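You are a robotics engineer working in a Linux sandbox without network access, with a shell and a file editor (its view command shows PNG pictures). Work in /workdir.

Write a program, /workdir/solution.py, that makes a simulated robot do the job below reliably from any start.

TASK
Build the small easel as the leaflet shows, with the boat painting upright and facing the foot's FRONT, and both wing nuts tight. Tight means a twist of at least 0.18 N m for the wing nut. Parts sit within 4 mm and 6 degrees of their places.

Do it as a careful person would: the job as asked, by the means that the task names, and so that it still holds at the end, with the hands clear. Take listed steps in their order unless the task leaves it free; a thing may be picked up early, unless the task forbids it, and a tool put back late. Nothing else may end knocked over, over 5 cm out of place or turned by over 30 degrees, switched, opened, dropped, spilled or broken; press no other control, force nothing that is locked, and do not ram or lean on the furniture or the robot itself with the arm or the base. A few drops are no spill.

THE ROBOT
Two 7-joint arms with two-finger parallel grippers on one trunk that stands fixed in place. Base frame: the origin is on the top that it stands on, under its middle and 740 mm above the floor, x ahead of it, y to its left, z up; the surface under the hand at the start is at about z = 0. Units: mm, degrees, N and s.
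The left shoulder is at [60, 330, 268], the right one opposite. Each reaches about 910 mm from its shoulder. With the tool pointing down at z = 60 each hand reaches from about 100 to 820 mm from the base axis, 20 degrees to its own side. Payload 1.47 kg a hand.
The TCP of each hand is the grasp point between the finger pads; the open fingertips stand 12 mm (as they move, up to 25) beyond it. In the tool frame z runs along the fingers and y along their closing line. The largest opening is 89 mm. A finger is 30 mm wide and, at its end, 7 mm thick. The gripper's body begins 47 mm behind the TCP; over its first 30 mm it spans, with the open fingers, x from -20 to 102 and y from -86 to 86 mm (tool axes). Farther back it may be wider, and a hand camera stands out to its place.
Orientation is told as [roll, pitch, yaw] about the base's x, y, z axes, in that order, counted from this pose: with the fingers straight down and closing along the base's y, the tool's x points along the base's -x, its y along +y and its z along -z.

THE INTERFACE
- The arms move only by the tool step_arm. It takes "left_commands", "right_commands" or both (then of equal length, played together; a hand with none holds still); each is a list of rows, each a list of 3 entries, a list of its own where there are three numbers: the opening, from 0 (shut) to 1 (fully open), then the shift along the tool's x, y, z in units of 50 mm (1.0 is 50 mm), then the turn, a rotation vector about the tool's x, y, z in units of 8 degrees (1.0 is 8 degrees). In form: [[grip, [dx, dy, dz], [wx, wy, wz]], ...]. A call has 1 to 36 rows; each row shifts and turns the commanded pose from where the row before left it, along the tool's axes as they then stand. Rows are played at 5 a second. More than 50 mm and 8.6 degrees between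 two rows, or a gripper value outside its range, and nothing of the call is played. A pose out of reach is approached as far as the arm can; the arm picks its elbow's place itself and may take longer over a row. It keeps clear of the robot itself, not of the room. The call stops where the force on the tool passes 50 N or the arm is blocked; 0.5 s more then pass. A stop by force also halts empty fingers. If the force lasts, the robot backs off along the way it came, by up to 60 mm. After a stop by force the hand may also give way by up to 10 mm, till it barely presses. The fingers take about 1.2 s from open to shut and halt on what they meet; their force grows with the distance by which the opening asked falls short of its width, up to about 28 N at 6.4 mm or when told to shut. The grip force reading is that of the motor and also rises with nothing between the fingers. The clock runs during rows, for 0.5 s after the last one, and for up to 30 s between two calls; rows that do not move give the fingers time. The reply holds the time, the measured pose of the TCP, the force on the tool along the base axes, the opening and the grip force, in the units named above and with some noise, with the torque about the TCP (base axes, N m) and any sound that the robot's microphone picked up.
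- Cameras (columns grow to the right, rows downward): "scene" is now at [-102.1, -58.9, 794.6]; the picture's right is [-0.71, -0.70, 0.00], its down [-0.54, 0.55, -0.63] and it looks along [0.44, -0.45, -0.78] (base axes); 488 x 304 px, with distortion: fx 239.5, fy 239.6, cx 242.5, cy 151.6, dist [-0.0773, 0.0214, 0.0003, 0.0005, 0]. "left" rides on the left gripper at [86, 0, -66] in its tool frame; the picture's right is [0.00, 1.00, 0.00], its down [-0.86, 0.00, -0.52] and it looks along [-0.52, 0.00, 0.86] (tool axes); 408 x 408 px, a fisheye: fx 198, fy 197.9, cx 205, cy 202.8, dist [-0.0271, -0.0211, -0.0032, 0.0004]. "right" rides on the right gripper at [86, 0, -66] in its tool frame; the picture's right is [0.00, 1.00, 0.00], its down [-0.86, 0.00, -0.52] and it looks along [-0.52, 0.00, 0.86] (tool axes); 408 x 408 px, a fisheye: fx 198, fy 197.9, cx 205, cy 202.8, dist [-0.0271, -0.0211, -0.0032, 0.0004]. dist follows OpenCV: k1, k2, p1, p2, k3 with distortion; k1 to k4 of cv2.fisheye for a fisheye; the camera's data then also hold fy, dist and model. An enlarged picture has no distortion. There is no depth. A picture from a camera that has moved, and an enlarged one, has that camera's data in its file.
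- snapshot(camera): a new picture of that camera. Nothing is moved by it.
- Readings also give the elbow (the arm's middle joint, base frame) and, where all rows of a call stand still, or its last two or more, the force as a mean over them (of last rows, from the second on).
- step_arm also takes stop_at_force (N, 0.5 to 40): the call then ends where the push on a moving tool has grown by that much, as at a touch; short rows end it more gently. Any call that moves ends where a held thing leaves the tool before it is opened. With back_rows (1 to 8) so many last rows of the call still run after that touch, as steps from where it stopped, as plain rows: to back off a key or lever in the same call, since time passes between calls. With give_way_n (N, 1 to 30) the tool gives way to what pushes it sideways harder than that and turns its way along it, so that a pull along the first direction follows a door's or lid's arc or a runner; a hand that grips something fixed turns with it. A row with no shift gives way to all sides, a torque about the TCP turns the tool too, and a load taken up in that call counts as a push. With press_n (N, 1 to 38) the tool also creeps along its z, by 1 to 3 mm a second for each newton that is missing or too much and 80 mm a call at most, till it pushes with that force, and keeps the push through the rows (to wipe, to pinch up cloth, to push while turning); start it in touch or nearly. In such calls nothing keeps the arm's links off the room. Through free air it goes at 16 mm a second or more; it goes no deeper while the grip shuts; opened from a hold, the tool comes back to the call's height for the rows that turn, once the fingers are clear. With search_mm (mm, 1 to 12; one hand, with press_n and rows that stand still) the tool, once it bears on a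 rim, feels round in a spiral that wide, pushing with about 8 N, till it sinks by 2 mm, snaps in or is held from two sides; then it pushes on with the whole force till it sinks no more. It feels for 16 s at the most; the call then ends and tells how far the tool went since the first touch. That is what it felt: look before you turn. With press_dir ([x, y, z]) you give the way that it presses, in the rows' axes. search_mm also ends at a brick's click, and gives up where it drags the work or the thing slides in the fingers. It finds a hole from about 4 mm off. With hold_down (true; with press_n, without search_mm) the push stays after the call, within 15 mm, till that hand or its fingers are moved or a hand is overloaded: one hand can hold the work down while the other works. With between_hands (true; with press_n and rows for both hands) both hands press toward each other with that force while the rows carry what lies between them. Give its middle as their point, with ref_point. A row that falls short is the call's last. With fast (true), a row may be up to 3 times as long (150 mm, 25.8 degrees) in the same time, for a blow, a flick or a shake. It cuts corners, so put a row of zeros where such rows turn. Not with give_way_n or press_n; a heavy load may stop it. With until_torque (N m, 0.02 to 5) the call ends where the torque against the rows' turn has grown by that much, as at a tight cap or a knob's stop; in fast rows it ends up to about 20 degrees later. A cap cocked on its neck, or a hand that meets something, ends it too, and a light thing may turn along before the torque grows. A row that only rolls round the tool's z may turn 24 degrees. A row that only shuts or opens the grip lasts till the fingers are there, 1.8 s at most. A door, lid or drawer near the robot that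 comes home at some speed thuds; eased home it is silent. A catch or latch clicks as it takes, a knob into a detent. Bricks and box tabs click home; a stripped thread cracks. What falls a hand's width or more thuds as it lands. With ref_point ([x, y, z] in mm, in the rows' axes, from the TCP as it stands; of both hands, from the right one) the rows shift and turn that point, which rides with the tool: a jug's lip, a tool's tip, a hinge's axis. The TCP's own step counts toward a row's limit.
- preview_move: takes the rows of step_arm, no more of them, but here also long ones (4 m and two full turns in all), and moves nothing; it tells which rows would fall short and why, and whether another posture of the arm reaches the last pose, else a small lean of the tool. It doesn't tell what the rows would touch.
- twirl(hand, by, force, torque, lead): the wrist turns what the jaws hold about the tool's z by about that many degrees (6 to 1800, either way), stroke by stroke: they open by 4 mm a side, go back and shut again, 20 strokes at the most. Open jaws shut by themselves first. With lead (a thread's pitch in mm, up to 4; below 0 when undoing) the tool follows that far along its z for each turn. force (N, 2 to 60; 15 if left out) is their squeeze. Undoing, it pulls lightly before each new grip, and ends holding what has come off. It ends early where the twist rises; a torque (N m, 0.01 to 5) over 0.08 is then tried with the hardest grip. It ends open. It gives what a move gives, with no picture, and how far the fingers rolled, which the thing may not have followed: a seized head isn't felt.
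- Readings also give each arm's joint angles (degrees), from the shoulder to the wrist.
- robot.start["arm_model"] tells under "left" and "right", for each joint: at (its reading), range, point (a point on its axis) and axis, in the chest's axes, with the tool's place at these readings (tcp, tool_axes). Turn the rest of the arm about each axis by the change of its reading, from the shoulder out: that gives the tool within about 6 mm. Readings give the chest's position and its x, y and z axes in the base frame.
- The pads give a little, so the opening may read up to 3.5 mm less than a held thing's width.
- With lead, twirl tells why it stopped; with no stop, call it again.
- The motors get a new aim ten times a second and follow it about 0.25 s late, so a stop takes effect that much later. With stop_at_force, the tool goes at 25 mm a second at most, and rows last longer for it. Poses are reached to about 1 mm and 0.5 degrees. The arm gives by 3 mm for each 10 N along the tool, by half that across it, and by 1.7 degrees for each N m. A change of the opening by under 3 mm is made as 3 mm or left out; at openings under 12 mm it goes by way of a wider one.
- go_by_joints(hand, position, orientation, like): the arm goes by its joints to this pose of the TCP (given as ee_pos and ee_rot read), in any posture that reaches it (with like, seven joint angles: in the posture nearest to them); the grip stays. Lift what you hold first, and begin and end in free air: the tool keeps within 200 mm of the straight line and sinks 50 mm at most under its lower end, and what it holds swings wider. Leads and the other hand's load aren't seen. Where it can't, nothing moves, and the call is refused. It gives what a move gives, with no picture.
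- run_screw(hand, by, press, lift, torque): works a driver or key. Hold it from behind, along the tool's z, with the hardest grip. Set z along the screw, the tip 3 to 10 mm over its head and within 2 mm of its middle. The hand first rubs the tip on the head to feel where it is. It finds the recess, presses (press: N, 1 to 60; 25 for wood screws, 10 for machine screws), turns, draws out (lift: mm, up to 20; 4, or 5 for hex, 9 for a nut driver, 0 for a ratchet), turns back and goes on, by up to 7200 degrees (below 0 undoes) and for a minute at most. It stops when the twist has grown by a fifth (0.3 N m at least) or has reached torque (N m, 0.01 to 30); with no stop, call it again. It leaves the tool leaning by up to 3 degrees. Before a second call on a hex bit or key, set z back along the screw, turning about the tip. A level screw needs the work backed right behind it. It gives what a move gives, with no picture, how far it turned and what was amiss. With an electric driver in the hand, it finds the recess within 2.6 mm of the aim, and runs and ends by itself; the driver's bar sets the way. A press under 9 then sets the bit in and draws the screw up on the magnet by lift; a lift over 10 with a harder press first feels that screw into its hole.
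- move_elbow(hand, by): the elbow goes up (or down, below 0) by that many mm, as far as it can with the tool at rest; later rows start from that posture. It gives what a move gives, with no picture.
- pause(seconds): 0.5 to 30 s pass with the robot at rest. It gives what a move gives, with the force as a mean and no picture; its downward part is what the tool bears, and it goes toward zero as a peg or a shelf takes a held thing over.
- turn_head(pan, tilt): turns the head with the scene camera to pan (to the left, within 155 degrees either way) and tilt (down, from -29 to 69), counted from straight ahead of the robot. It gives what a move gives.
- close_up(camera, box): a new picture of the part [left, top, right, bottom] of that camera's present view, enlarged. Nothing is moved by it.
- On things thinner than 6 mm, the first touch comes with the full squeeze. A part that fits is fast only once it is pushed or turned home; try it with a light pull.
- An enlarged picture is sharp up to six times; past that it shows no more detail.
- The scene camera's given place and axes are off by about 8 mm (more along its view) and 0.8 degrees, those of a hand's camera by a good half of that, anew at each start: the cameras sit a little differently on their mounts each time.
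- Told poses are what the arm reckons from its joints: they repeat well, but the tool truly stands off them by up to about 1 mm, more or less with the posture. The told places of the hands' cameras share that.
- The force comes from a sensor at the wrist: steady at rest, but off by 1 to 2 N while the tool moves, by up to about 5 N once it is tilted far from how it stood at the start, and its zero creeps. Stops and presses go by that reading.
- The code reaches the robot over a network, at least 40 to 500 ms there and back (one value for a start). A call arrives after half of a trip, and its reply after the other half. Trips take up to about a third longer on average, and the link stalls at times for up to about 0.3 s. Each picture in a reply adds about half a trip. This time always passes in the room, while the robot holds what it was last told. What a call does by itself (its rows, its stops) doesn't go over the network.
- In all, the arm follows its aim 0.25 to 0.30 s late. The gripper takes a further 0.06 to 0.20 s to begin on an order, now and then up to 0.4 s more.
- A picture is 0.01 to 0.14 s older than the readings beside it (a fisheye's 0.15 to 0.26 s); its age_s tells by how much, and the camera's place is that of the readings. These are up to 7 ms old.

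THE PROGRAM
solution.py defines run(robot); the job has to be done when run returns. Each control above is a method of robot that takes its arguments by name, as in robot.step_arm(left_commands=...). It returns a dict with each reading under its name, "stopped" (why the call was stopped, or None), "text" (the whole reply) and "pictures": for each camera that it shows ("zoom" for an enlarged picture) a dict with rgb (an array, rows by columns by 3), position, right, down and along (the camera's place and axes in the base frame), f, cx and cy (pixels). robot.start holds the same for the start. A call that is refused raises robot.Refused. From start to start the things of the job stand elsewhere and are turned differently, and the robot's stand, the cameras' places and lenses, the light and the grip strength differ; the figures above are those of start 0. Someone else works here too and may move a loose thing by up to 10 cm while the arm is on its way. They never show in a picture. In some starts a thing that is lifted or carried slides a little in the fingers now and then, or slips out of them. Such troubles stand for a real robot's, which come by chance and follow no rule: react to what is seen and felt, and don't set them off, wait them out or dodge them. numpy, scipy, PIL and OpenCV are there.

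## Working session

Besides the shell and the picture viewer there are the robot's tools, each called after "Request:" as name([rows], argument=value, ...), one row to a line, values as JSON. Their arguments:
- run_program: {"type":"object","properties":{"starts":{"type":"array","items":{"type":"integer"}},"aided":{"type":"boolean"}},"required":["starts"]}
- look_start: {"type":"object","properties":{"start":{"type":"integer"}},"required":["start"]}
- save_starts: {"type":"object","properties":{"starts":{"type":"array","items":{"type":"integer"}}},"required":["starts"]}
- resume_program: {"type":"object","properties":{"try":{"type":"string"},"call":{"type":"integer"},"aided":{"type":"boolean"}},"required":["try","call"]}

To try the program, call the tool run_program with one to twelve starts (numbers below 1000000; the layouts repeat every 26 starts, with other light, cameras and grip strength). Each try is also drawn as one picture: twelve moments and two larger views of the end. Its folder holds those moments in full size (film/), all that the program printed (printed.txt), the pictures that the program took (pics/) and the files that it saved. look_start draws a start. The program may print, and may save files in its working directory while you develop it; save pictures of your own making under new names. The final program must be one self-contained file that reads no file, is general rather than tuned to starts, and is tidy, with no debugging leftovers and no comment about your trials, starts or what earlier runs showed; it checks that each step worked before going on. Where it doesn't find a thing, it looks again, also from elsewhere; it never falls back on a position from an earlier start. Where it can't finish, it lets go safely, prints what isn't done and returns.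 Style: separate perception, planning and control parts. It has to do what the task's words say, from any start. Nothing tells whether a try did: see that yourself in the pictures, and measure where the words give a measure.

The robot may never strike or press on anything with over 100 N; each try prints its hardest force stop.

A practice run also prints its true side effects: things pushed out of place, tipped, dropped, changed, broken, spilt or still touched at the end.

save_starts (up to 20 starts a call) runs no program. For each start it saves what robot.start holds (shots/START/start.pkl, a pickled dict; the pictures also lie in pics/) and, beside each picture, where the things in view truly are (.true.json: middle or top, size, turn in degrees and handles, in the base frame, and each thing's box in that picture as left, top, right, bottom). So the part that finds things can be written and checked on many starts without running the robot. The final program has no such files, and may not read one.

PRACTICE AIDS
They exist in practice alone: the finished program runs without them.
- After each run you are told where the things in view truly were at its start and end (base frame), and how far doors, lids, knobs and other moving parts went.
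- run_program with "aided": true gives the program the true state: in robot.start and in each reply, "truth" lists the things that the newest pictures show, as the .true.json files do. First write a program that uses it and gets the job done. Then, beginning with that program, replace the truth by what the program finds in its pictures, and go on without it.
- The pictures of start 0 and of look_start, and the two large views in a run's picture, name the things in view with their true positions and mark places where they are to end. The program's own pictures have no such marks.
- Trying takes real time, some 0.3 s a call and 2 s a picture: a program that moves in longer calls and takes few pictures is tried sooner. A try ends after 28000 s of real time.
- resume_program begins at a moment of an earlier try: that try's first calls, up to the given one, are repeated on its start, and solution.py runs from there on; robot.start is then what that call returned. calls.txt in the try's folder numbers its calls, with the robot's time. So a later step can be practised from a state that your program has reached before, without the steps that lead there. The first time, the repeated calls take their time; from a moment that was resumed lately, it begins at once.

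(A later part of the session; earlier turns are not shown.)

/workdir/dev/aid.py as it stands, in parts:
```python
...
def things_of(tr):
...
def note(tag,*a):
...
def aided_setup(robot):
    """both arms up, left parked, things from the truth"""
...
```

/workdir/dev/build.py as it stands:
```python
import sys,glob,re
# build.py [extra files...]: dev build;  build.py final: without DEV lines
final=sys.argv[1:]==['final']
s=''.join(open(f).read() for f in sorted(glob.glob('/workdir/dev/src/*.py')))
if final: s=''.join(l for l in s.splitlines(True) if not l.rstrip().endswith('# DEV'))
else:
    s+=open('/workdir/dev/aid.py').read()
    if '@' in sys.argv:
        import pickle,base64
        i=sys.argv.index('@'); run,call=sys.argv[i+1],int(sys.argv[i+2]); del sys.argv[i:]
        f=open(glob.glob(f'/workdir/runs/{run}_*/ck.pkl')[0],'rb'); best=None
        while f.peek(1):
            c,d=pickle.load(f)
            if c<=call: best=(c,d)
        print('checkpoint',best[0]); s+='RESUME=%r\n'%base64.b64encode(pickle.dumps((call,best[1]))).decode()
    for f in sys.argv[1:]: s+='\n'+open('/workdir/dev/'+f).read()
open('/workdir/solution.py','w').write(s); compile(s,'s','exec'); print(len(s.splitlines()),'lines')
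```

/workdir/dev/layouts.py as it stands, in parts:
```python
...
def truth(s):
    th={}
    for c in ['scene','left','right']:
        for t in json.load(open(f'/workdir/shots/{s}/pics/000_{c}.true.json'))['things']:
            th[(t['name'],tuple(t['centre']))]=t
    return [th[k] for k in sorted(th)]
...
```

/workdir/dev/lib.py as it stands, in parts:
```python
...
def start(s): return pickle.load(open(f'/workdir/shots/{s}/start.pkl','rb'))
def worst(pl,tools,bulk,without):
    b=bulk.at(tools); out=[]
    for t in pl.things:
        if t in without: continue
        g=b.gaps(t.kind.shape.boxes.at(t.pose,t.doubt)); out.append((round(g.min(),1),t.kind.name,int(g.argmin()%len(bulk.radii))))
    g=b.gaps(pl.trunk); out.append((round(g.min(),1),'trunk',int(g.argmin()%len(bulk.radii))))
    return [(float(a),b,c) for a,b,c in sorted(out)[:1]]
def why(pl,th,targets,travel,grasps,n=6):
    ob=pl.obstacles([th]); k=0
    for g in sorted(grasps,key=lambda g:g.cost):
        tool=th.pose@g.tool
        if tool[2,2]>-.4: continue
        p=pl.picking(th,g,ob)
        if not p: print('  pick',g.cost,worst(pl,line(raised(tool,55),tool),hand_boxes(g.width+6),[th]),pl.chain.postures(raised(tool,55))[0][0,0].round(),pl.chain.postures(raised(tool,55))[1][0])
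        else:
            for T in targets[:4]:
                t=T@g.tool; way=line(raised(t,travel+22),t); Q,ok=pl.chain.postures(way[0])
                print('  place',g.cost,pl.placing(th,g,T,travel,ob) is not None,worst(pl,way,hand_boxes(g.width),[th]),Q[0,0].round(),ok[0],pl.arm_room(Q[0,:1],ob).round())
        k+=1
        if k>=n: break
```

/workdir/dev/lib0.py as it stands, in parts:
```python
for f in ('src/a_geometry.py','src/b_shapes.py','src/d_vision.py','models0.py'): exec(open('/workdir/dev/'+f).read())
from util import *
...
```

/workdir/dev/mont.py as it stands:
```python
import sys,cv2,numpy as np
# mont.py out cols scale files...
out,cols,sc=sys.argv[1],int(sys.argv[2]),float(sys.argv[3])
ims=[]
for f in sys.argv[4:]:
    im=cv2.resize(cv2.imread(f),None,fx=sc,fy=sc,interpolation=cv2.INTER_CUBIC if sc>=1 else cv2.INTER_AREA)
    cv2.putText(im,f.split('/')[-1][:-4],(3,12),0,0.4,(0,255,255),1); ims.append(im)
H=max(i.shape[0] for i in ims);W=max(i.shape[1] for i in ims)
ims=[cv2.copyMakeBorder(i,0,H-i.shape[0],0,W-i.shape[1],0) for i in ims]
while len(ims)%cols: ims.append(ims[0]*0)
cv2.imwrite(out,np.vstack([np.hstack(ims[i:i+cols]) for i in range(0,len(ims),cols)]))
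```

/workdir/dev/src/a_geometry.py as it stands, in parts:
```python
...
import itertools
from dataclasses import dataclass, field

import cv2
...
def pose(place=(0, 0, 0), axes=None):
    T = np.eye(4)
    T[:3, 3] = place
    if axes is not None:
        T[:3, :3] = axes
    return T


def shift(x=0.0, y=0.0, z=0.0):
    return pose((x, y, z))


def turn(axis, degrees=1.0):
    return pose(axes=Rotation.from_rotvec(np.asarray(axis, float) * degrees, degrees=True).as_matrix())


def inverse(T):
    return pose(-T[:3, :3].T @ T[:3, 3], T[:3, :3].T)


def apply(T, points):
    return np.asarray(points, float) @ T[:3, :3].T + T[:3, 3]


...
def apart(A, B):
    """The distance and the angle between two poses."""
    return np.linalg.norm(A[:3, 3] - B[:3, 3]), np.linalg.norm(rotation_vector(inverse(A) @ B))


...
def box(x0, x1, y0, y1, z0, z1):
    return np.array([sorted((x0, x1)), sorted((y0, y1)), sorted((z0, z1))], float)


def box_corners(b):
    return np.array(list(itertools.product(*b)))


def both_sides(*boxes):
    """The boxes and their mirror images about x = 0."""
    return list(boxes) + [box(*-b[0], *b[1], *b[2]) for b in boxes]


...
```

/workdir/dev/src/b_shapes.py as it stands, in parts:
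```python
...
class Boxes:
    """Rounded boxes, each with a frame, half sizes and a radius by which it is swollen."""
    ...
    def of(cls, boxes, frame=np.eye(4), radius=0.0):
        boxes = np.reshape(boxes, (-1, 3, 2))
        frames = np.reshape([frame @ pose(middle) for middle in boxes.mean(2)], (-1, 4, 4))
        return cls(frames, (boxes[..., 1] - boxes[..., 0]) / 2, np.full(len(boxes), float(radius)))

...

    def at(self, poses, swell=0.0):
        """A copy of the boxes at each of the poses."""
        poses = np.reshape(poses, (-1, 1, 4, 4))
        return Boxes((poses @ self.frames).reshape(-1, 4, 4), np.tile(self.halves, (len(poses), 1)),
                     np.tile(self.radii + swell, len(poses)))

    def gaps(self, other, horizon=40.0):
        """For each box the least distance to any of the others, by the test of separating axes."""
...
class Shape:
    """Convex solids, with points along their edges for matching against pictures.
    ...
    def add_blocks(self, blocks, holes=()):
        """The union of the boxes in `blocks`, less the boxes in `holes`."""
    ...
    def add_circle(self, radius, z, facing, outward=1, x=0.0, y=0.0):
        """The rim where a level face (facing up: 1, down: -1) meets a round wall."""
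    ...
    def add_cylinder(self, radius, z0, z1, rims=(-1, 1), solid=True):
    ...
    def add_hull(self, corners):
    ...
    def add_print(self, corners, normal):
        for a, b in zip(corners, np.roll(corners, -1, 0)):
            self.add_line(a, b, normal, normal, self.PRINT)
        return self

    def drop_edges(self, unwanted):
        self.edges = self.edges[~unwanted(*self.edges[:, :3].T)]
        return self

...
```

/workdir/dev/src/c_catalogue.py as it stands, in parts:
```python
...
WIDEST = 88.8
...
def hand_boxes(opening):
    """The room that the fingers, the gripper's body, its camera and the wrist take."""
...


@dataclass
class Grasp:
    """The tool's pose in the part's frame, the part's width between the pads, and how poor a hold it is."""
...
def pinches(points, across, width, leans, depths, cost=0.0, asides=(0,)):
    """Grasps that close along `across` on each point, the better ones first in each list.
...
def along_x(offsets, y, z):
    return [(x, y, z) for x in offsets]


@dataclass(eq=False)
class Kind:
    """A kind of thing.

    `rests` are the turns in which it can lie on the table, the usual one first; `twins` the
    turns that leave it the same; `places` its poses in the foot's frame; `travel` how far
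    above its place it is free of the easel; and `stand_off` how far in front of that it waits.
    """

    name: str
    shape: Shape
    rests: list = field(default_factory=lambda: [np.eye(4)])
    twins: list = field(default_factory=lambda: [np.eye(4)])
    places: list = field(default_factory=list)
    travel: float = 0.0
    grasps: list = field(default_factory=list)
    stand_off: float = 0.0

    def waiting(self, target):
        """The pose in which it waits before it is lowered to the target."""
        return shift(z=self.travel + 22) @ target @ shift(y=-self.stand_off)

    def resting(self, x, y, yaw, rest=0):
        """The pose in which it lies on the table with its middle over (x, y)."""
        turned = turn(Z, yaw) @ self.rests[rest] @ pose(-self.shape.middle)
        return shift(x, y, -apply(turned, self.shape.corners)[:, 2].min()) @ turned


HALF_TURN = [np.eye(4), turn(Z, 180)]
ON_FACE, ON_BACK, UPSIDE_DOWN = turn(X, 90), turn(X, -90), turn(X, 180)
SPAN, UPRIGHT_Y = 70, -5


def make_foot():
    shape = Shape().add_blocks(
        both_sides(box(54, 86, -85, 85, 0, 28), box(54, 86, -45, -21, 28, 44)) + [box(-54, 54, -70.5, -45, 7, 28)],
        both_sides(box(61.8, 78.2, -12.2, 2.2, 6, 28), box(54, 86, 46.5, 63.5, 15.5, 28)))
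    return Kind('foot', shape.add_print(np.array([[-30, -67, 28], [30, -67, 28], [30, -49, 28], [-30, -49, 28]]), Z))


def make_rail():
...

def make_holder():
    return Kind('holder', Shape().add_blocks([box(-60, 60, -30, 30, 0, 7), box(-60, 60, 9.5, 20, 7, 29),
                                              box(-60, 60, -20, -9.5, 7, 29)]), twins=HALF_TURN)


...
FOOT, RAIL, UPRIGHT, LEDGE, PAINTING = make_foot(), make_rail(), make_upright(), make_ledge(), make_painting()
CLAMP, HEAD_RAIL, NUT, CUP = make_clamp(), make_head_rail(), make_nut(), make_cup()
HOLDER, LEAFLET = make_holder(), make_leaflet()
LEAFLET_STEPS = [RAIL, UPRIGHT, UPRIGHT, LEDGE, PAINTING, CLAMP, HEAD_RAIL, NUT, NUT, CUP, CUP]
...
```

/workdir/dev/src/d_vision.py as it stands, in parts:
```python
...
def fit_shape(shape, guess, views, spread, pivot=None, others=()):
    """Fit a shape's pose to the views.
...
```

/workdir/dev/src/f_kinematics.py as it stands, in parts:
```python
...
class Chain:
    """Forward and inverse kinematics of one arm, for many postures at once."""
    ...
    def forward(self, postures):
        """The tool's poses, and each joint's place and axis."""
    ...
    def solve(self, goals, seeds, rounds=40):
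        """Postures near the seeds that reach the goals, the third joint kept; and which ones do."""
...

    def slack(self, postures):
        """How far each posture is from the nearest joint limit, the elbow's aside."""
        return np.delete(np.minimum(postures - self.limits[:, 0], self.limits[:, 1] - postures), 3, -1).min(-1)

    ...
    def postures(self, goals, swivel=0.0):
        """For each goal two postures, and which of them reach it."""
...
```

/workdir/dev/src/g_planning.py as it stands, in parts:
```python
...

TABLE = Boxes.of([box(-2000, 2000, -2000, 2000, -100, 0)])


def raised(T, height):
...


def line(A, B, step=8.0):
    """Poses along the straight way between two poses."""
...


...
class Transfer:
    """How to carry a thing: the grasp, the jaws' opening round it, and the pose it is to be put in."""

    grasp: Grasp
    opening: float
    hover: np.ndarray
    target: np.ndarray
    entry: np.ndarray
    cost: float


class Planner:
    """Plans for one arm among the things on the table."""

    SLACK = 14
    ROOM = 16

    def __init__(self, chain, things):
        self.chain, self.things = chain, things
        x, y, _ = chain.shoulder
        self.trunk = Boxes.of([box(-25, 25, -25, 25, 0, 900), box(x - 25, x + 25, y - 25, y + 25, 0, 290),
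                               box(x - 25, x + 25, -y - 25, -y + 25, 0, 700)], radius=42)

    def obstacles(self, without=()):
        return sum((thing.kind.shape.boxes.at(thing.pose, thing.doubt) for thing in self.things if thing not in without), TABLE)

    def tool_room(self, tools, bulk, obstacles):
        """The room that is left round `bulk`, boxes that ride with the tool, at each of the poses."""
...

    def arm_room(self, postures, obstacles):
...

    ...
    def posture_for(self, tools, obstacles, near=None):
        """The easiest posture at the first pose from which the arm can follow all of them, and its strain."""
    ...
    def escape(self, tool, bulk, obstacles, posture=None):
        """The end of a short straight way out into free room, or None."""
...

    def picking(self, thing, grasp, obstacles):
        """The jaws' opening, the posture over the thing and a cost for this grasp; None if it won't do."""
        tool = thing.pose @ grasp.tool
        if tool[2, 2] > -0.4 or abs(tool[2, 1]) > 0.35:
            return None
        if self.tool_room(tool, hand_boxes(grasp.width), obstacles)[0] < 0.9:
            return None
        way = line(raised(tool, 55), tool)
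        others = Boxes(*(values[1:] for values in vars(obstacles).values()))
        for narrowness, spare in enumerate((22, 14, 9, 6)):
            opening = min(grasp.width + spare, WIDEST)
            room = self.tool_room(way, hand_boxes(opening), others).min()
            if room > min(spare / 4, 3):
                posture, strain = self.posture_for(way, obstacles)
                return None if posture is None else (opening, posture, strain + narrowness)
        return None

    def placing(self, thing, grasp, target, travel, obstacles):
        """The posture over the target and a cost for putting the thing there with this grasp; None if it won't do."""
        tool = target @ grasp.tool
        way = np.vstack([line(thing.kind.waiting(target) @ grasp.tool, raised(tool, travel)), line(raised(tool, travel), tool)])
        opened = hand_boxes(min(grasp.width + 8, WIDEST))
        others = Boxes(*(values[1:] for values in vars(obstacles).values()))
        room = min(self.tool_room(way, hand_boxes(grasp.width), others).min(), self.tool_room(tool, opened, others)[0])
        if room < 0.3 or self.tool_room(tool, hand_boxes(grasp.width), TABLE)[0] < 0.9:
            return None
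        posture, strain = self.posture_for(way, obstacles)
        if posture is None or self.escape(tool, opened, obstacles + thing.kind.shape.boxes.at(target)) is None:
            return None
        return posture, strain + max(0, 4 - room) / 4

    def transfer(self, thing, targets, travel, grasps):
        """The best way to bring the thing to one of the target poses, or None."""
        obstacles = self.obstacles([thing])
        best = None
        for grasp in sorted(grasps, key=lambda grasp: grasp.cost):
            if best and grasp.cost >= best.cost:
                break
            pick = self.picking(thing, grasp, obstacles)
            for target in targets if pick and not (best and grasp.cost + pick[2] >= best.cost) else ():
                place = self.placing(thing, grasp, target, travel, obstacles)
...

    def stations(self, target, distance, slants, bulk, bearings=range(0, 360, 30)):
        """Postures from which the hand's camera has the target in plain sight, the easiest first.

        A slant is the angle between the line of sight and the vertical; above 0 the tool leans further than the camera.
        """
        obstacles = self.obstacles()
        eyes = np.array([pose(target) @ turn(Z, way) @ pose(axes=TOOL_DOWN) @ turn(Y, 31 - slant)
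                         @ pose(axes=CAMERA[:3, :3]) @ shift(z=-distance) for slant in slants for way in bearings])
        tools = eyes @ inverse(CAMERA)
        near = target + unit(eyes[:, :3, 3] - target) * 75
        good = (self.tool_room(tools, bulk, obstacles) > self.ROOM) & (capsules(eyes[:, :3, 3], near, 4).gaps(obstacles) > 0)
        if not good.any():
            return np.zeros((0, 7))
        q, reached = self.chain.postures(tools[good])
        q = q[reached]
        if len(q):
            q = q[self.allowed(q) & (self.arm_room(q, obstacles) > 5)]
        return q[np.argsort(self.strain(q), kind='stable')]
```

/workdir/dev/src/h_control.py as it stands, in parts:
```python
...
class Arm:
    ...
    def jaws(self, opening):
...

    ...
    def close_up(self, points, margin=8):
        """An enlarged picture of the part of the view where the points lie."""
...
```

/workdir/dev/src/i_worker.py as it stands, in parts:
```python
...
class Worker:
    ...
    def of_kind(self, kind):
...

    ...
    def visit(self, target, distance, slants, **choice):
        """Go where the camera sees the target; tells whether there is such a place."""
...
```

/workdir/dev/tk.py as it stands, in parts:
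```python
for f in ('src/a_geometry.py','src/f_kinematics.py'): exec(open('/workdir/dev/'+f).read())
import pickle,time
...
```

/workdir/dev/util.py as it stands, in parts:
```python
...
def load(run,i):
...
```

Request:
resume_program(try="020_start15", call=154, aided=true)

```text
start 15: the program ran to its end; ended at 210 s after 39 calls; force stops 0; side effects: none; picture: runs/022_start15/film.png
truly, at the start (base frame, mm): easel foot middle [578.0, -311.0, 22.0], turned -133.0 degrees; notched back rail middle [402.0, -37.0, 13.0], turned -133.0 degrees; easel upright middle [717.0, -386.0, 7.0], turned 148.0 degrees; dipper cup middle [171.0, -78.0, 16.0], turned -174.0 degrees; easel upright middle [710.0, -537.0, 7.0], turned 135.0 degrees; dipper cup middle [286.0, -30.0, 16.0], turned -48.0 degrees; easel ledge middle [784.0, -634.0, 11.0], turned 47.0 degrees; small boat painting middle [340.0, -288.0, 68.0], turned 127.0 degrees; canvas clamp middle [481.0, -184.0, 11.0], turned -128.0 degrees; head rail middle [404.0, -142.0, 6.0], turned -139.0 degrees; wing nut middle [399.0, 63.0, 11.0], turned -143.0 degrees; wing nut middle [350.0, 32.0, 9.0], turned 103.0 degrees; leaflet middle [361.0, -608.0, 133.0], turned 133.0 degrees; canvas holder middle [340.0, -288.0, 15.0], turned 127.0 degrees
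truly, at the end (base frame, mm): easel foot middle [577.0, -312.0, 22.0], turned -133.0 degrees; notched back rail middle [617.0, -349.0, 17.0], turned -133.0 degrees; easel upright middle [526.0, -359.0, 125.0], turned 46.0 degrees; dipper cup middle [171.0, -78.0, 16.0], turned -174.0 degrees; easel upright middle [621.0, -257.0, 125.0], turned -133.0 degrees; dipper cup middle [286.0, -30.0, 16.0], turned -48.0 degrees; easel ledge middle [784.0, -634.0, 11.0], turned 47.0 degrees; small boat painting middle [340.0, -288.0, 68.0], turned 127.0 degrees; canvas clamp middle [481.0, -184.0, 11.0], turned -128.0 degrees; head rail middle [404.0, -142.0, 6.0], turned -139.0 degrees; wing nut middle [399.0, 63.0, 11.0], turned -143.0 degrees; wing nut middle [350.0, 32.0, 9.0], turned 103.0 degrees; canvas holder middle [340.0, -288.0, 15.0], turned 127.0 degrees
[ 450.3 -100.4  330.2] [ 450.6 -100.2  330.4] [  -0.     0.  -150.2] [   0.     0.  -150.5]
[451.34 -97.94 331.19] [451.1 -98.1 331.2] [   1.3     0.91 -150.64] [   1.2    1.2 -150.5]
[448.69 -98.66 331.29] [448.7 -98.1 331.2] [  -0.29    0.03 -150.75] [  -0.2   -0.2 -150.5]
[ 448.09 -100.89  328.75] [ 447.9 -100.4  328.9] [  -0.6     0.04 -149.91] [  -0.5    0.2 -150. ]
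[ 447.95 -101.17  330.22] [ 447.8 -100.7  330.8] [   0.26    1.3  -151.2 ] [   0.3    1.1 -151.3]
[ 442.17 -106.07  329.68] [ 442.4 -105.8  329.1] [   0.42    0.21 -150.42] [   0.4    0.4 -150.3]
[ 456.65 -103.74  329.07] [ 456.5 -103.9  329. ] [  -2.05    0.63 -150.87] [  -1.7    0.8 -151. ]
[ 448.76 -105.34  330.7 ] [ 448.4 -105.6  331. ] [  -0.12   -1.23 -149.52] [  -0.    -1.  -149.5]
[ 450.08 -103.23  329.91] [ 449.7 -103.2  329.7] [  -0.1     0.04 -149.69] [   0.     0.  -149.5]
[450.3 -60.4 330.2] [450.5 -60.1 330.2] [   0.    35.1 -170.2] [   0.3   34.9 -170.1]
[452.08 -57.73 331.16] [452.  -57.7 331.6] [   1.18   35.83 -169.58] [   0.8   35.8 -169.8]
[452.94 -63.62 332.94] [453.6 -64.2 332.8] [   0.23   33.85 -169.82] [   0.3   33.8 -169.6]
[450.46 -59.58 327.25] [450.5 -60.1 328. ] [   1.44   35.29 -169.63] [   1.1   35.1 -169.7]
[451.01 -58.12 325.25] [451.1 -58.7 325.3] [  -0.04   36.32 -169.83] [  -0.3   36.2 -170. ]
[447.87 -58.14 330.96] [448.1 -58.3 331.1] [   0.14   34.75 -168.39] [  -0.1   34.7 -168.7]
[449.97 -61.74 332.53] [449.7 -61.6 333.1] [   0.62   33.46 -168.76] [   0.5   33.4 -168.8]
[452.95 -58.36 328.28] [452.9 -58.6 328.7] [  -0.33   35.54 -170.78] [   0.    35.6 -170.4]
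[452.93 -59.63 329.92] [452.8 -59.7 329.9] [   1.88   36.12 -167.41] [   2.    36.1 -167.2]
```

```bash
cd /workdir/dev && cat > x3.py <<'E'
DUMP=True
def run(robot):
    b=aided_setup(robot); a=b.arm
    th=[t for t in b.of_kind(NUT) if t.pose[2,2]<.5][0]; views=[]
    for sl,br in ((31,range(0,120,30)),(50,range(120,240,30)),(50,range(240,360,30)),(0,range(0,360,30))):
        if b.visit(th.middle,170,[sl],bearings=br): views.append(a.close_up(apply(th.pose,NUT.shape.corners)))
    fit=fit_shape(NUT.shape,th.pose,views,[2,2,2,8,8,8],pose(th.middle,th.pose[:3,:3]))
    note('nut',th,fit,views,pose(th.middle,th.pose[:3,:3])); print(fit.pose)
    a.jaws(38); v=a.close_up(apply(a.tool,[(0,30,25),(0,-30,25),(15,0,0)])); cv2.imwrite('f.jpg',v.rgb[:,:,::-1])
E
python build.py x3.py @ 020 154
```

```text
checkpoint 154
1504 lines
```

Request:
resume_program(try="020_start15", call=154, aided=true)

```text
start 15: the program ran to its end; ended at 194 s after 20 calls; force stops 0; side effects: none; picture: runs/023_start15/film.png
truly, at the start (base frame, mm): easel foot middle [578.0, -311.0, 22.0], turned -133.0 degrees; notched back rail middle [402.0, -37.0, 13.0], turned -133.0 degrees; easel upright middle [717.0, -386.0, 7.0], turned 148.0 degrees; dipper cup middle [171.0, -78.0, 16.0], turned -174.0 degrees; easel upright middle [710.0, -537.0, 7.0], turned 135.0 degrees; dipper cup middle [286.0, -30.0, 16.0], turned -48.0 degrees; easel ledge middle [784.0, -634.0, 11.0], turned 47.0 degrees; small boat painting middle [340.0, -288.0, 68.0], turned 127.0 degrees; canvas clamp middle [481.0, -184.0, 11.0], turned -128.0 degrees; head rail middle [404.0, -142.0, 6.0], turned -139.0 degrees; wing nut middle [399.0, 63.0, 11.0], turned -143.0 degrees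; wing nut middle [350.0, 32.0, 9.0], turned 103.0 degrees; leaflet middle [361.0, -608.0, 133.0], turned 133.0 degrees; canvas holder middle [340.0, -288.0, 15.0], turned 127.0 degrees
truly, at the end (base frame, mm): easel foot middle [577.0, -312.0, 22.0], turned -133.0 degrees; notched back rail middle [617.0, -349.0, 17.0], turned -133.0 degrees; dipper cup middle [171.0, -78.0, 16.0], turned -174.0 degrees; easel upright middle [621.0, -257.0, 125.0], turned -133.0 degrees; dipper cup middle [286.0, -30.0, 16.0], turned -48.0 degrees; easel ledge middle [784.0, -634.0, 11.0], turned 47.0 degrees; small boat painting middle [340.0, -288.0, 68.0], turned 127.0 degrees; canvas clamp middle [481.0, -184.0, 11.0], turned -128.0 degrees; head rail middle [404.0, -142.0, 6.0], turned -139.0 degrees; wing nut middle [399.0, 63.0, 11.0], turned -143.0 degrees; wing nut middle [350.0, 32.0, 9.0], turned 103.0 degrees; canvas holder middle [340.0, -288.0, 15.0], turned 127.0 degrees
[171] nut#1 wing nut sup 0.98 n 693 [-0.28  0.09  0.64 -0.9  -0.38  0.53]
[[ -0.22  -0.01   0.98 340.44]
 [  0.98  -0.01   0.22  29.58]
 [  0.01   1.     0.02   8.43]
 [  0.     0.     0.     1.  ]]
```

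```bash
cd /workdir/dev && python mont.py m.png 1 0.7 /workdir/runs/023_*/n001_nut.jpg
```

```text
(no output)
```

View /workdir/dev/m.png

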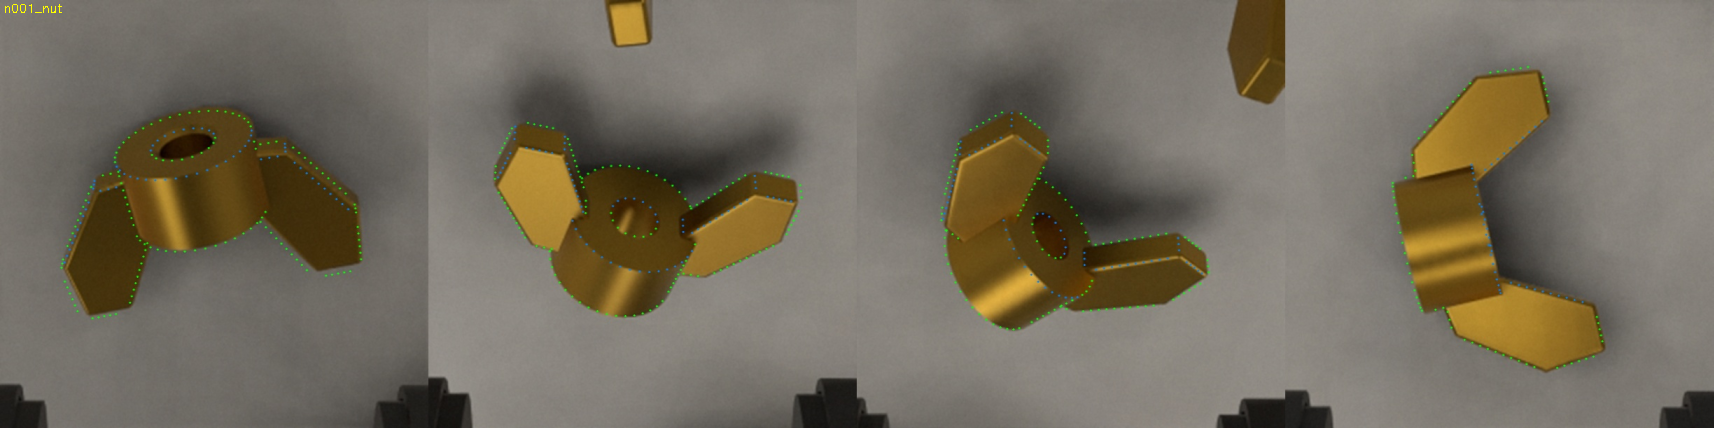

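```bash
cd /workdir/dev && python - <<'E'
p='src/a_geometry.py'; s=open(p).read()
s=s.replace("from dataclasses import dataclass, field\n","from dataclasses import dataclass, field, replace\n"); open(p,'w').write(s)

p='src/c_catalogue.py'; s=open(p).read()
a=s.index("@dataclass(eq=False)\nclass Kind:"); b=s.index("def make_holder():")
s=s[:a]+'''@dataclass(eq=False)
class Kind:
    """A kind of thing."""

    name: str
    shape: Shape
    rests: list = field(default_factory=lambda: [np.eye(4)])    # turns in which it can lie, the usual one first
    twins: list = field(default_factory=lambda: [np.eye(4)])    # turns that leave it the same
    places: list = field(default_factory=list)                  # its poses in the foot's frame
    grasps: list = field(default_factory=list)                  # for building it in
    carries: list = field(default_factory=list)                 # further grasps, for moving it on the table
    travel: float = 0.0                                         # how far above its place it is free of the easel
    stand_off: float = 0.0                                      # how far in front of that it waits
    play: tuple = (0.6, 0.6)                                    # how widely to feel for its place, along tool x and y

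    def waiting(self, target):
        """The pose in which it waits before it is lowered to the target."""
        return shift(z=self.travel + 22) @ target @ shift(y=-self.stand_off)

    def resting(self, x, y, yaw, rest=0):
        """The pose in which it lies on the table with its middle over (x, y)."""
        turned = turn(Z, yaw) @ self.rests[rest] @ pose(-self.shape.middle)
        return shift(x, y, -apply(turned, self.shape.corners)[:, 2].min()) @ turned


HALF_TURN = [np.eye(4), turn(Z, 180)]
ON_FACE, ON_BACK, UPSIDE_DOWN = turn(X, 90), turn(X, -90), turn(X, 180)
SPAN, UPRIGHT_Y = 70, -5
LEANS = (0, 15, -15, 30, -30)


def make_foot():
    shape = Shape().add_blocks(
        both_sides(box(54, 86, -85, 85, 0, 28), box(54, 86, -45, -21, 28, 44)) + [box(-54, 54, -70.5, -45, 7, 28)],
        both_sides(box(61.8, 78.2, -12.2, 2.2, 6, 28), box(54, 86, 46.5, 63.5, 15.5, 28)))
    return Kind('foot', shape.add_print(np.array([[-30, -67, 28], [30, -67, 28], [30, -49, 28], [-30, -49, 28]]), Z))


def make_rail():
    shape = Shape().add_blocks([box(-86, 86, -8, 8, 12, 26), box(-53.5, 53.5, -8, 8, 0, 12)])
    return Kind('back rail', shape, [np.eye(4), ON_FACE, UPSIDE_DOWN], HALF_TURN, [shift(0, 55, 3.5)],
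                pinches(along_x((0, 20, -20), 0, 14), Y, 16, LEANS, (10, 5, 0)),
                pinches(along_x((45, -45, 70, -70), 0, 18), Y, 16, LEANS, (8,), 4), travel=28, play=(0.3, 0.45))


def make_upright():
    shape = Shape().add_blocks([box(-14, 14, -7, 7, 22, 38)])
    shape.add_hull(np.vstack([box_corners(box(-8, 8, -7, 7, 1.5, 22)), box_corners(box(-6.6, 6.6, -5.6, 5.6, 0, 1))]))
    shape.add_hull(np.vstack([box_corners(box(-10, 10, -7, 7, 38, 210.5)), box_corners(box(-7, 7, -4, 4, 211, 214))]))
    shape.drop_edges(lambda x, y, z: np.isin(z, (22, 38)) & (np.abs(x) < 10) & (np.abs(y) < 7))
    shape.warm = False
    shape.add_cylinder(3, 214, 237.5, rims=(1,))

    def by_the_shaft(leans):
        points = [(0, 0, z) for z in (100, 120, 80, 140, 160)]
        depths = (5 - 16 * np.abs(np.cos(np.radians(leans)))) / np.abs(np.sin(np.radians(leans)))
        return sum((pinches(points, X, 20, [lean], [depth], cost) for cost, (lean, depth) in enumerate(zip(leans, depths))), [])

    return Kind('upright', shape, [ON_BACK], HALF_TURN, [shift(x, UPRIGHT_Y, 6) for x in (-SPAN, SPAN)],
                by_the_shaft((-55, -45, -65, -75, -90)), by_the_shaft((-90, 90, 110, -110, 70)), travel=22, play=(1.4, 0.7))


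def make_ledge():
    shape = Shape().add_blocks([box(-135, 135, -27, 27, 0, 12)], both_sides(box(59.3, 80.7, 5.3, 20.7, 0, 12)))
    shape.add_hull(np.vstack([box_corners(box(-85, 85, -19.5, -13.5, 12, 18)), box_corners(box(-85, 85, -17, -16, 19, 21))]))
    for x in (-113, 113):
        shape.add_circle(15.5, 12, 1, -1, x, -3)
    carries = sum((pinches(along_x((x, -x), 0, 6), Y, 54, [lean], [4.5 - abs(lean) / 3.6], (x / 35) ** 2 + abs(lean) / 12)
                   for x in (15, 35, 55, 75, 95) for lean in LEANS + (45, -45)), [])
    return Kind('ledge', shape, places=[shift(0, -18, 44)], grasps=pinches([(0, -16.5, 12.6)], Y, 6, (0,), (0,)),
                carries=carries, travel=200)


def make_painting():
    shape = Shape(warm=False).add_blocks([box(-80, 80, -8, 8, 0, 120)])
    grasps = pinches(along_x((0, 15, -15, 30, -30), 0, 110), Y, 16, (0, -10, 10, -20, 20, -30, 30), (12, 6))
    return Kind('painting', shape, [np.eye(4), ON_BACK, ON_FACE], places=[shift(0, -21.5, 56)], grasps=grasps,
                travel=12, stand_off=28, play=(0.2, 0.9))


def make_clamp():
    shape = Shape().add_blocks([box(-95, 95, -23, 23, 8, 22), box(-40, 40, -21, -17, 0, 8), box(-40, 40, 2, 6, 0, 8)],
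                               both_sides(box(59.3, 80.7, 1.3, 16.7, 8, 22)))
    return Kind('canvas clamp', shape, [shift(), UPSIDE_DOWN], places=[shift(0, -14, 168)],
                grasps=pinches(along_x((0, 15, -15), 0, 15), Y, 46, LEANS, (10, 5)),
                carries=pinches(along_x((45, -45, 75, -75), 0, 15), Y, 46, LEANS, (7,), 4), travel=76)


def make_head_rail():
    shape = Shape().add_blocks([box(-92, 92, -12, 12, 0, 12)])
    for x in (-SPAN, SPAN):
        shape.add_circle(4, 12, 1, -1, x).add_circle(4, 0, -1, -1, x)
    return Kind('head rail', shape, [np.eye(4), ON_FACE], HALF_TURN, [shift(0, UPRIGHT_Y, 220)],
                pinches(along_x((0, 20, -20), 0, 6), Y, 24, LEANS, (4.5, 0, -4)),
                pinches(along_x((45, -45, 75, -75), 0, 6), Y, 24, LEANS, (4.5, 0), 4), travel=24)


def make_nut():
    shape = Shape(1.2).add_cylinder(8.5, 0, 10).add_circle(3.1, 10, 1, -1).add_circle(3.1, 0, -1, -1)
    wing = [(6.5, 10.2), (8, 3), (12, 3.1), (18.9, 13.3), (18.3, 21), (12.2, 21)]
    for side in (1, -1):
        shape.add_hull([(side * x, y, z) for x, z in wing for y in (-2, 2)])
    by_the_tips = sum((pinches([(0, 0, 16)], X, 37.5, [lean], [4.6], cost, [np.sign(lean) * 10.5])
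                       for cost, lean in enumerate((-35, 40, -45, 45, 55, 60))), [])
    return Kind('wing nut', shape, [np.eye(4), ON_FACE], HALF_TURN, [shift(x, UPRIGHT_Y, 232) for x in (-SPAN, SPAN)],
                pinches([(0, 0, 12.7)], Y, 4, (0,), (0,)), by_the_tips, travel=12)


def make_cup():
    shape = Shape(warm=False).add_cylinder(18.5, 14, 32).add_cylinder(15, 0, 14, rims=(-1,)).add_circle(16, 32, 1, -1)
    rounds = [turn(Z, angle) for angle in range(0, 360, 20)]

    def all_round(leans, depths):
        return sum((pinches([(0, 0, 24)], apply(T, Y), 37, leans, depths) for T in rounds[:9]), [])

    return Kind('dipper cup', shape, twins=rounds, places=[shift(x, -21, 42) for x in (-113, 113)],
                grasps=all_round((-30, -40, -20, 30, 40), (2, -2)), carries=all_round((0,), (10,)), travel=14)


'''+s[b:]
s+='''

class Scene(list):
    """The things on the table."""

    def of_kind(self, kind):
        return [thing for thing in self if thing.kind is kind]

    def loose(self, kind):
        return [thing for thing in self.of_kind(kind) if thing.place is None]

    def built(self, kind):
        return [thing for thing in self.of_kind(kind) if thing.place is not None]

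    @property
    def foot(self):
        return self.of_kind(FOOT)[0]

    def free_places(self, kind):
        return [place for place in kind.places if not any(thing.place is place for thing in self)]

    def steps_left(self):
        return [kind for kind in dict.fromkeys(LEAFLET_STEPS) for _ in self.free_places(kind)]

    def around(self, *things):
        """The (shape, pose) pairs of all but these things."""
        return [(other.kind.shape, other.pose) for other in self if other not in things]
'''
open(p,'w').write(s)

p='src/g_planning.py'; s=open(p).read()
s=s.replace('''    """How to carry a thing: the grasp, the jaws' opening round it, and the pose it is to be put in."""

    grasp: Grasp
    opening: float
    hover: np.ndarray
    target: np.ndarray
    entry: np.ndarray
    cost: float
''','''    """How to bring a thing to a target pose: the grasp, the jaws' opening round it, and the postures over both ends."""

    thing: Thing
    target: np.ndarray
    grasp: Grasp
    opening: float
    hover: np.ndarray
    entry: np.ndarray
    cost: float
''')
s=s.replace('''    def __init__(self, chain, things):
        self.chain, self.things = chain, things''','''    def __init__(self, chain, scene):
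        self.chain, self.scene = chain, scene''')
s=s.replace('''        return sum((thing.kind.shape.boxes.at(thing.pose, thing.doubt) for thing in self.things if thing not in without), TABLE)''',
'''        """The boxes of the table, which comes first, and of the things."""
        return sum((thing.kind.shape.boxes.at(thing.pose, thing.doubt) for thing in self.scene if thing not in without), TABLE)''')
a=s.index("    def picking("); b=s.index("    def stations(")
s=s[:a]+'''    def picking(self, thing, grasp, obstacles):
        """The jaws' opening, the posture over the thing and a cost for this grasp; None if it won't do."""
        tool = thing.pose @ grasp.tool
        if tool[2, 2] > -0.4 or abs(tool[2, 1]) > 0.35:
            return None
        if self.tool_room(tool, hand_boxes(grasp.width), obstacles)[0] < 0.5:
            return None
        way = line(raised(tool, HOVER), tool)
        for narrowness, spare in enumerate((22, 14, 9, 6)):
            opening = min(grasp.width + spare, WIDEST)
            if self.tool_room(way, hand_boxes(opening), obstacles[1:]).min() > min(spare / 4, 3):
                posture, strain = self.posture_for(way, obstacles)
                return None if posture is None else (opening, posture, strain + narrowness)
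        return None

    def placing(self, kind, grasp, target, obstacles):
        """The posture over the target and a cost for putting a thing there with this grasp; None if it won't do."""
        tool = target @ grasp.tool
        opened = hand_boxes(min(grasp.width + 8, WIDEST))
        if self.tool_room(tool, opened, obstacles)[0] < 0.3:
            return None
        on_table = apply(target, kind.shape.middle)[2] < 16
        if on_table:
            way = line(raised(tool, HOVER), tool)
        else:
            way = np.vstack([line(kind.waiting(target) @ grasp.tool, raised(tool, kind.travel)), line(raised(tool, kind.travel), tool)])
        room = self.tool_room(way, hand_boxes(grasp.width), obstacles[1:]).min()
        posture, strain = self.posture_for(way, obstacles) if room > 0.3 else (None, 0)
        if posture is None or self.escape(tool, opened, obstacles + kind.shape.boxes.at(target)) is None:
            return None
        if kind is NUT and not on_table:
            strain += abs(posture[6] + 90 * self.chain.roll_sense(posture)) / 15
        return posture, strain + max(0, 4 - room) / 4

    def transfer(self, thing, targets, grasps):
        """The best way to bring the thing to one of the target poses, or None."""
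        obstacles = self.obstacles([thing])
        best = None
        for grasp in sorted(grasps, key=lambda grasp: grasp.cost):
            if best and grasp.cost >= best.cost - 0.3:
                break
            pick = self.picking(thing, grasp, obstacles)
            for target in targets if pick and not (best and grasp.cost + pick[2] >= best.cost) else ():
                place = self.placing(thing.kind, grasp, target, obstacles)
                if place:
                    cost = grasp.cost + pick[2] + place[1] + np.abs(pick[1] - place[0]).max() / 300
                    if not best or cost < best.cost:
                        best = Transfer(thing, target, grasp, pick[0], pick[1], place[0], cost)
        return best

    def fitting(self, thing):
        """The best way to build the thing in from where it lies, or None."""
        kind = thing.kind
        turns = [turn(Z, angle) for angle in range(0, 360, 20)] if kind is NUT else kind.twins
        targets = [self.scene.foot.pose @ place @ T for place in self.scene.free_places(kind) for T in turns]
        return self.transfer(thing, targets, kind.grasps)

    def next_fitting(self, kind):
        return min(filter(None, map(self.fitting, self.scene.loose(kind))), key=lambda transfer: transfer.cost, default=None)

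    def hindered(self):
        """Go through the remaining steps in thought.

        Yields each part that could hardly be built in from where it lies, with its double in the scene
        as it would then be, a planner for that scene, and the cost of building it in all the same.
        """
        scene = Scene(replace(thing) for thing in self.scene)
        later = Planner(self.chain, scene)
        for kind in scene.steps_left():
            transfer = later.next_fitting(kind)
            double = transfer.thing if transfer else min(scene.loose(kind), key=lambda thing: np.linalg.norm(thing.middle - self.chain.shoulder))
            if transfer is None or transfer.cost > self.AWKWARD:
                yield self.scene[scene.index(double)], double, later, transfer.cost if transfer else np.inf
            double.place = nearest_place(scene, kind, transfer.target if transfer else double.pose)
            double.pose, double.doubt = scene.foot.pose @ double.place, 0.5

    def free_spots(self, thing):
        """Poses in which the thing would lie clear of the others and of the finished easel, the handiest first."""
        kind, shoulder = thing.kind, self.chain.shoulder
        standing = np.vstack([apply(other.pose, other.kind.shape.corners) for other in self.scene] + [shoulder, shoulder * [1, -1, 1]])
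        borders = ConvexHull(standing[:, :2]).equations
        grid = np.array(list(itertools.product(np.arange(100, 800, 30.0), np.arange(-900, 400, 30.0))))
        reach = np.linalg.norm(grid - shoulder[:2], axis=1)
        turns = range(0, 360 // min(len(kind.twins), 2), 20) if kind is not CUP else [0]
        lying = np.array([kind.resting(0, 0, yaw) for yaw in turns])
        spots = np.array([shift(*place) @ lying for place in grid[(reach > 280) & (reach < 700)]]).reshape(-1, 4, 4)
        bounds = np.c_[kind.shape.corners.min(0), kind.shape.corners.max(0)]
        corners = spots[:, :2, :3] @ box_corners(bounds).T + spots[:, :2, 3:]
        spots = spots[(borders[:, :2] @ corners + borders[:, 2:]).max((1, 2)) < 0]
        easel = sum((part.shape.boxes.at(self.scene.foot.pose @ part.places, 15) for part in (LEDGE, UPRIGHT)), self.trunk)
        room = Boxes.of([bounds]).at(spots).gaps(self.obstacles([thing])[1:] + easel, 50)
        middles = spots[:, :3, :3] @ kind.shape.middle + spots[:, :3, 3]
        effort = (np.linalg.norm(middles - thing.middle, axis=1) / 4 - 3 * room
                  + np.abs(np.linalg.norm(middles - shoulder, axis=1) - 540) / 3)
        order = np.argsort(effort)
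        return spots[order[room[order] > 12]]

    def detour(self, thing, double, later, cost):
        """A way to move a hindered thing to where it can be built in from, or None."""
        kind = thing.kind
        obstacles = self.obstacles([thing])
        grasps = [grasp for grasp in kind.grasps + kind.carries if self.picking(thing, grasp, obstacles)]
        grasps = sorted(grasps, key=lambda grasp: grasp.cost)[:30]
        spots = self.free_spots(thing) if grasps else []
        best, least = None, cost - 3
        for spot in itertools.chain(spots[:12], spots[12::max(len(spots) // 40, 1)]):
            double.pose = spot
            onward = later.fitting(double)
            targets = [raised(spot @ twin, 2.5 if kind is NUT else 0) for twin in kind.twins]
            transfer = self.transfer(thing, targets, grasps) if onward and onward.cost < least else None
            if transfer:
                best, least = transfer, onward.cost - 1
                if least < 2:
                    break
        return best

'''+s[b:]
s=s.replace("TABLE = Boxes.of([box(-2000, 2000, -2000, 2000, -100, 0)])\n","TABLE = Boxes.of([box(-2000, 2000, -2000, 2000, -100, 0)])\nHOVER = 55\n")
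s=s.replace("    ROOM = 16\n","    ROOM = 16\n    AWKWARD = 8\n")
s=s.replace('''@dataclass
class Transfer:''','''def nearest_place(scene, kind, T):
    return min(scene.free_places(kind), key=lambda place: apart(scene.foot.pose @ place, T)[0])


@dataclass
class Transfer:''')
open(p,'w').write(s)

p='src/b_shapes.py'; s=open(p).read()
s=s.replace('''    def at(self, poses, swell''','''    def __getitem__(self, rows):
        return Boxes(*(values[rows] for values in vars(self).values()))

    def at(self, poses, swell''')
open(p,'w').write(s)
p='src/f_kinematics.py'; s=open(p).read()
s=s.replace('''    def slack(self''','''    def roll_sense(self, posture):
        """1 if the last joint's reading rises as the tool turns about its z, else -1."""
        tools, _, axes = self.forward(posture)
        return np.sign(axes[0, 6] @ tools[0, :3, 2])

    def slack(self''')
open(p,'w').write(s)
E
cat > tplan.py <<'E'
from lib import *
import sys
def one(s):
    t0=time.time()
    scene=Scene(things_of(truth(s))); ch=Chain(start(s),'right'); pl=Planner(ch,scene)
    for t in scene: t.doubt=10 if t.kind is LEAFLET else 1
    foot=scene.foot; foot.doubt=0.5
    out=f'{s:2d} '; q=np.array([20,0,0,90,0,90,20.])
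    def do(tr):
        nonlocal q
        th=tr.thing
        r1=pl.way(q,tr.hover,hand_boxes(tr.opening),pl.obstacles())
        bulk=hand_boxes(tr.grasp.width)+th.kind.shape.boxes.at(inverse(tr.grasp.tool))
        r2=pl.way(tr.hover,tr.entry,bulk,pl.obstacles([th]))
        th.pose=tr.target
        e=pl.escape(tr.target@tr.grasp.tool,hand_boxes(tr.grasp.width+8),pl.obstacles())
        q=ch.solve(e,tr.entry)[0][0]
        return f'{th.kind.name[:4]}:{tr.grasp.cost:.0f}/{tr.cost:.1f}'+''.join('!' if r is None else '' for r in(r1,r2))
    def room(first):
        o=''
        for h in pl.hindered():
            tr=pl.detour(*h)
            o+=' ['+(do(tr) if tr else h[0].kind.name[:4]+' none')+f' {h[3]:.0f}]'
            if tr and h[0].kind is NUT: h[0].pose=raised(h[0].pose,-2.5)
        return o
    out+=room(True)
    for kind in LEAFLET_STEPS:
        tr=pl.next_fitting(kind)
        if tr is None: out+=room(False); tr=pl.next_fitting(kind)
        if tr is None:
            out+=f' {kind.name[:4]}:FAIL'; th=scene.loose(kind)[0]; th.place=scene.free_places(kind)[0]; th.pose=foot.pose@th.place; continue
        out+=' '+do(tr); tr.thing.place=nearest_place(scene,kind,tr.target); tr.thing.doubt=.5
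    return out+f' {time.time()-t0:.0f}s'
if __name__=='__main__':
    import multiprocessing as mp
    with mp.Pool(2) as p:
        for o in p.imap(one,list(map(int,sys.argv[1:])) or range(26)): print(o,flush=True)
E
export OMP_NUM_THREADS=1 OPENBLAS_NUM_THREADS=1; timeout 570 python tplan.py
```

```text
 0  [upri:6/6.2 9] [ledg none inf] [wing none inf] back:2/3.6 upri:0/1.8 upri:0/4.3 [ledg none inf] [wing none inf] ledg:FAIL pain:1/1.8 canv:0/0.5 head:0/0.2 wing:0/1.7 [wing none inf] wing:FAIL dipp:1/1.5 dipp:1/2.1 41s
 1  [ledg none inf] [wing none inf] back:0/0.1 upri:0/2.0 upri:0/4.1 [ledg:4/4.0 inf] [wing none inf] ledg:0/0.5 pain:1/1.9 canv:1/4.2 head:0/0.2 wing:0/1.3 [wing none inf] wing:FAIL dipp:1/1.3 dipp:1/1.4 28s
 2  back:0/0.2 upri:0/1.0 upri:0/2.0 ledg:0/0.3 pain:1/2.2 canv:0/0.1 head:0/0.2 wing:0/1.4 wing:0/1.7 dipp:1/1.3 dipp:1/1.4 16s
 3  [ledg none inf] back:0/0.1 upri:0/0.3 upri:0/0.4 [ledg none inf] ledg:FAIL pain:1/1.8 canv:0/0.2 head:0/0.1 wing:0/1.5 wing:0/1.6 dipp:1/1.5 dipp:1/2.3! 36s
 4  [ledg:1/2.5 inf] [canv:0/0.2 inf] [wing none inf] back:1/2.7 upri:0/0.7 upri:0/1.5 ledg:0/0.2 pain:1/1.8 canv:0/0.2 head:0/0.1 wing:0/1.4 [wing none inf] wing:FAIL dipp:1/1.3 dipp:2/3.0! 29s
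 5  [ledg:3/3.7 inf] [dipp none inf] back:0/0.1 upri:0/0.3 upri:0/0.3 ledg:0/0.2 pain:1/1.4 canv:0/1.1 head:0/0.1 wing:0/1.4 wing:0/1.7 dipp:1/1.3 [dipp none inf] dipp:FAIL 422s
 6  [ledg none inf] [wing none inf] [wing none inf] back:0/1.3 upri:1/2.3 upri:4/6.5 [ledg none inf] [wing none inf] [wing none inf] ledg:FAIL pain:1/1.6 canv:0/0.2 head:0/0.1 [wing none inf] [wing none inf] wing:FAIL [wing none inf] wing:FAIL dipp:1/1.4 dipp:1/1.7! 30s
 7  [head:2/5.1 inf] [wing none inf] back:0/0.2 upri:0/1.5 upri:1/2.1 ledg:0/0.4 pain:1/1.6 canv:0/0.6 head:0/0.2 wing:0/1.5 [wing none inf] wing:FAIL dipp:1/1.3 dipp:1/1.3! 20s
```

```bash
cd /workdir/dev && python - <<'E'
s=open('lib.py').read()
s=s[:s.index("def worst(")]+'''def worst(pl,tools,bulk,without):
    b=bulk.at(tools); out=[]
    for t in pl.scene:
        if t in without: continue
        g=b.gaps(t.kind.shape.boxes.at(t.pose,t.doubt)); out.append((round(g.min(),1),t.kind.name,int(g.argmin()%len(bulk.radii))))
    for o,n in((pl.trunk,'trunk'),(TABLE,'table')): g=b.gaps(o); out.append((round(g.min(),1),n,int(g.argmin()%len(bulk.radii))))
    return [(float(a),b,c) for a,b,c in sorted(out)[:2]]
def setup(s):
    scene=Scene(things_of(truth(s)))
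    for t in scene: t.doubt=10 if t.kind is LEAFLET else 1
    return scene,Planner(Chain(start(s),'right'),scene)
def whypick(pl,th,grasps,n=8):
    ob=pl.obstacles([th]); k=0
    for g in sorted(grasps,key=lambda g:g.cost):
        tool=th.pose@g.tool
        if tool[2,2]>-.4: continue
        p=pl.picking(th,g,ob); Q,ok=pl.chain.postures(tool)
        print('  pick %.1f'%g.cost,g.tool[:3,3].round(),'lean %.0f'%np.degrees(np.arcsin(tool[2,0])),p and round(p[2],1),worst(pl,line(raised(tool,55),tool),hand_boxes(g.width+6),[th]),Q[0,0].round(),ok[0,0],pl.arm_room(Q[0,:1],ob).round())
        k+=1
        if k>=n: break
'''
open('lib.py','w').write(s)
E
cat > t.py <<'E'
from lib import *
for s in (0,3,6):
    sc,pl=setup(s); th=sc.loose(LEDGE)[0]; ob=pl.obstacles([th])
    print(s,th.middle,np.linalg.norm((th.middle-pl.chain.shoulder)[:2]),len(pl.free_spots(th)),[round(g.cost,1) for g in LEDGE.carries if pl.picking(th,g,ob)])
    whypick(pl,th,LEDGE.grasps,2)
sc,pl=setup(4); th=[t for t in sc.loose(NUT) if t.pose[2,2]<.5][0]; whypick(pl,th,NUT.carries,12)
E
python t.py
```

```text
0 [ 424.  -778.    10.5] 577.2978520659851 162 []
  pick 0.0 [  0. -16.  37.] lean 0 None [(12.4, 'table', 0), (40.0, 'back rail', 0)] [-52.  37.   0.  98.   0.  45. 131.] True [-8.]
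  pick 0.0 [  0. -16.  37.] lean 0 None [(12.4, 'table', 0), (40.0, 'back rail', 0)] [-52.  37.   0.  98.   0.  45. -49.] True [-8.]
3 [ 797.  -653.    10.5] 804.7282376678478 70 []
  pick 0.0 [  0. -16.  37.] lean 0 None [(12.4, 'table', 0), (40.0, 'back rail', 0)] [-23.  69.   0.  40.   0.  66.  79.] False [40.]
  pick 0.0 [  0. -16.  37.] lean 0 None [(12.4, 'table', 0), (40.0, 'back rail', 0)] [ -23.   69.    0.   40.    0.   66. -101.] False [40.]
6 [ 832.  -495.    10.5] 789.3792229974133 22 []
  pick 0.0 [  0. -16.  37.] lean 0 None [(12.4, 'table', 0), (40.0, 'back rail', 0)] [-13.  68.   0.  42.   0.  67. 126.] False [-41.]
  pick 0.0 [  0. -16.  37.] lean 0 None [(12.4, 'table', 0), (40.0, 'back rail', 0)] [-13.  68.   0.  42.   0.  67. -54.] False [-41.]
  pick 0.0 [ 0.  3. 38.] lean 55 None [(-28.0, 'dipper cup', 10), (-15.5, 'table', 0)] [  62.   25.    0.  136. -140.   39.  165.] True [25.]
  pick 1.0 [ 0.  4. 38.] lean -50 None [(-32.5, 'table', 11), (-32.2, 'dipper cup', 11)] [  60.   24.    0.  134. -138.   32.  -19.] True [40.]
  pick 2.0 [ 0.  6. 37.] lean 45 None [(-13.0, 'table', 0), (-6.8, 'dipper cup', 10)] [  57.   23.    0.  132. -133.   24.  154.] True [40.]
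  pick 3.0 [ 0.  6. 37.] lean -45 None [(-32.2, 'dipper cup', 11), (-20.5, 'table', 11)] [  57.   23.    0.  132. -133.   24.  -26.] True [40.]
  pick 4.0 [ 0. 10. 36.] lean -35 None [(-29.0, 'dipper cup', 11), (-9.9, 'table', 0)] [  52.   24.    0.  128. -114.   13.  -48.] True [40.]
  pick 5.0 [ 0. 12. 35.] lean -30 None [(-16.6, 'dipper cup', 11), (-8.2, 'table', 0)] [ 50.  24.   0. 129. -96.   9. -67.] True [40.]
```

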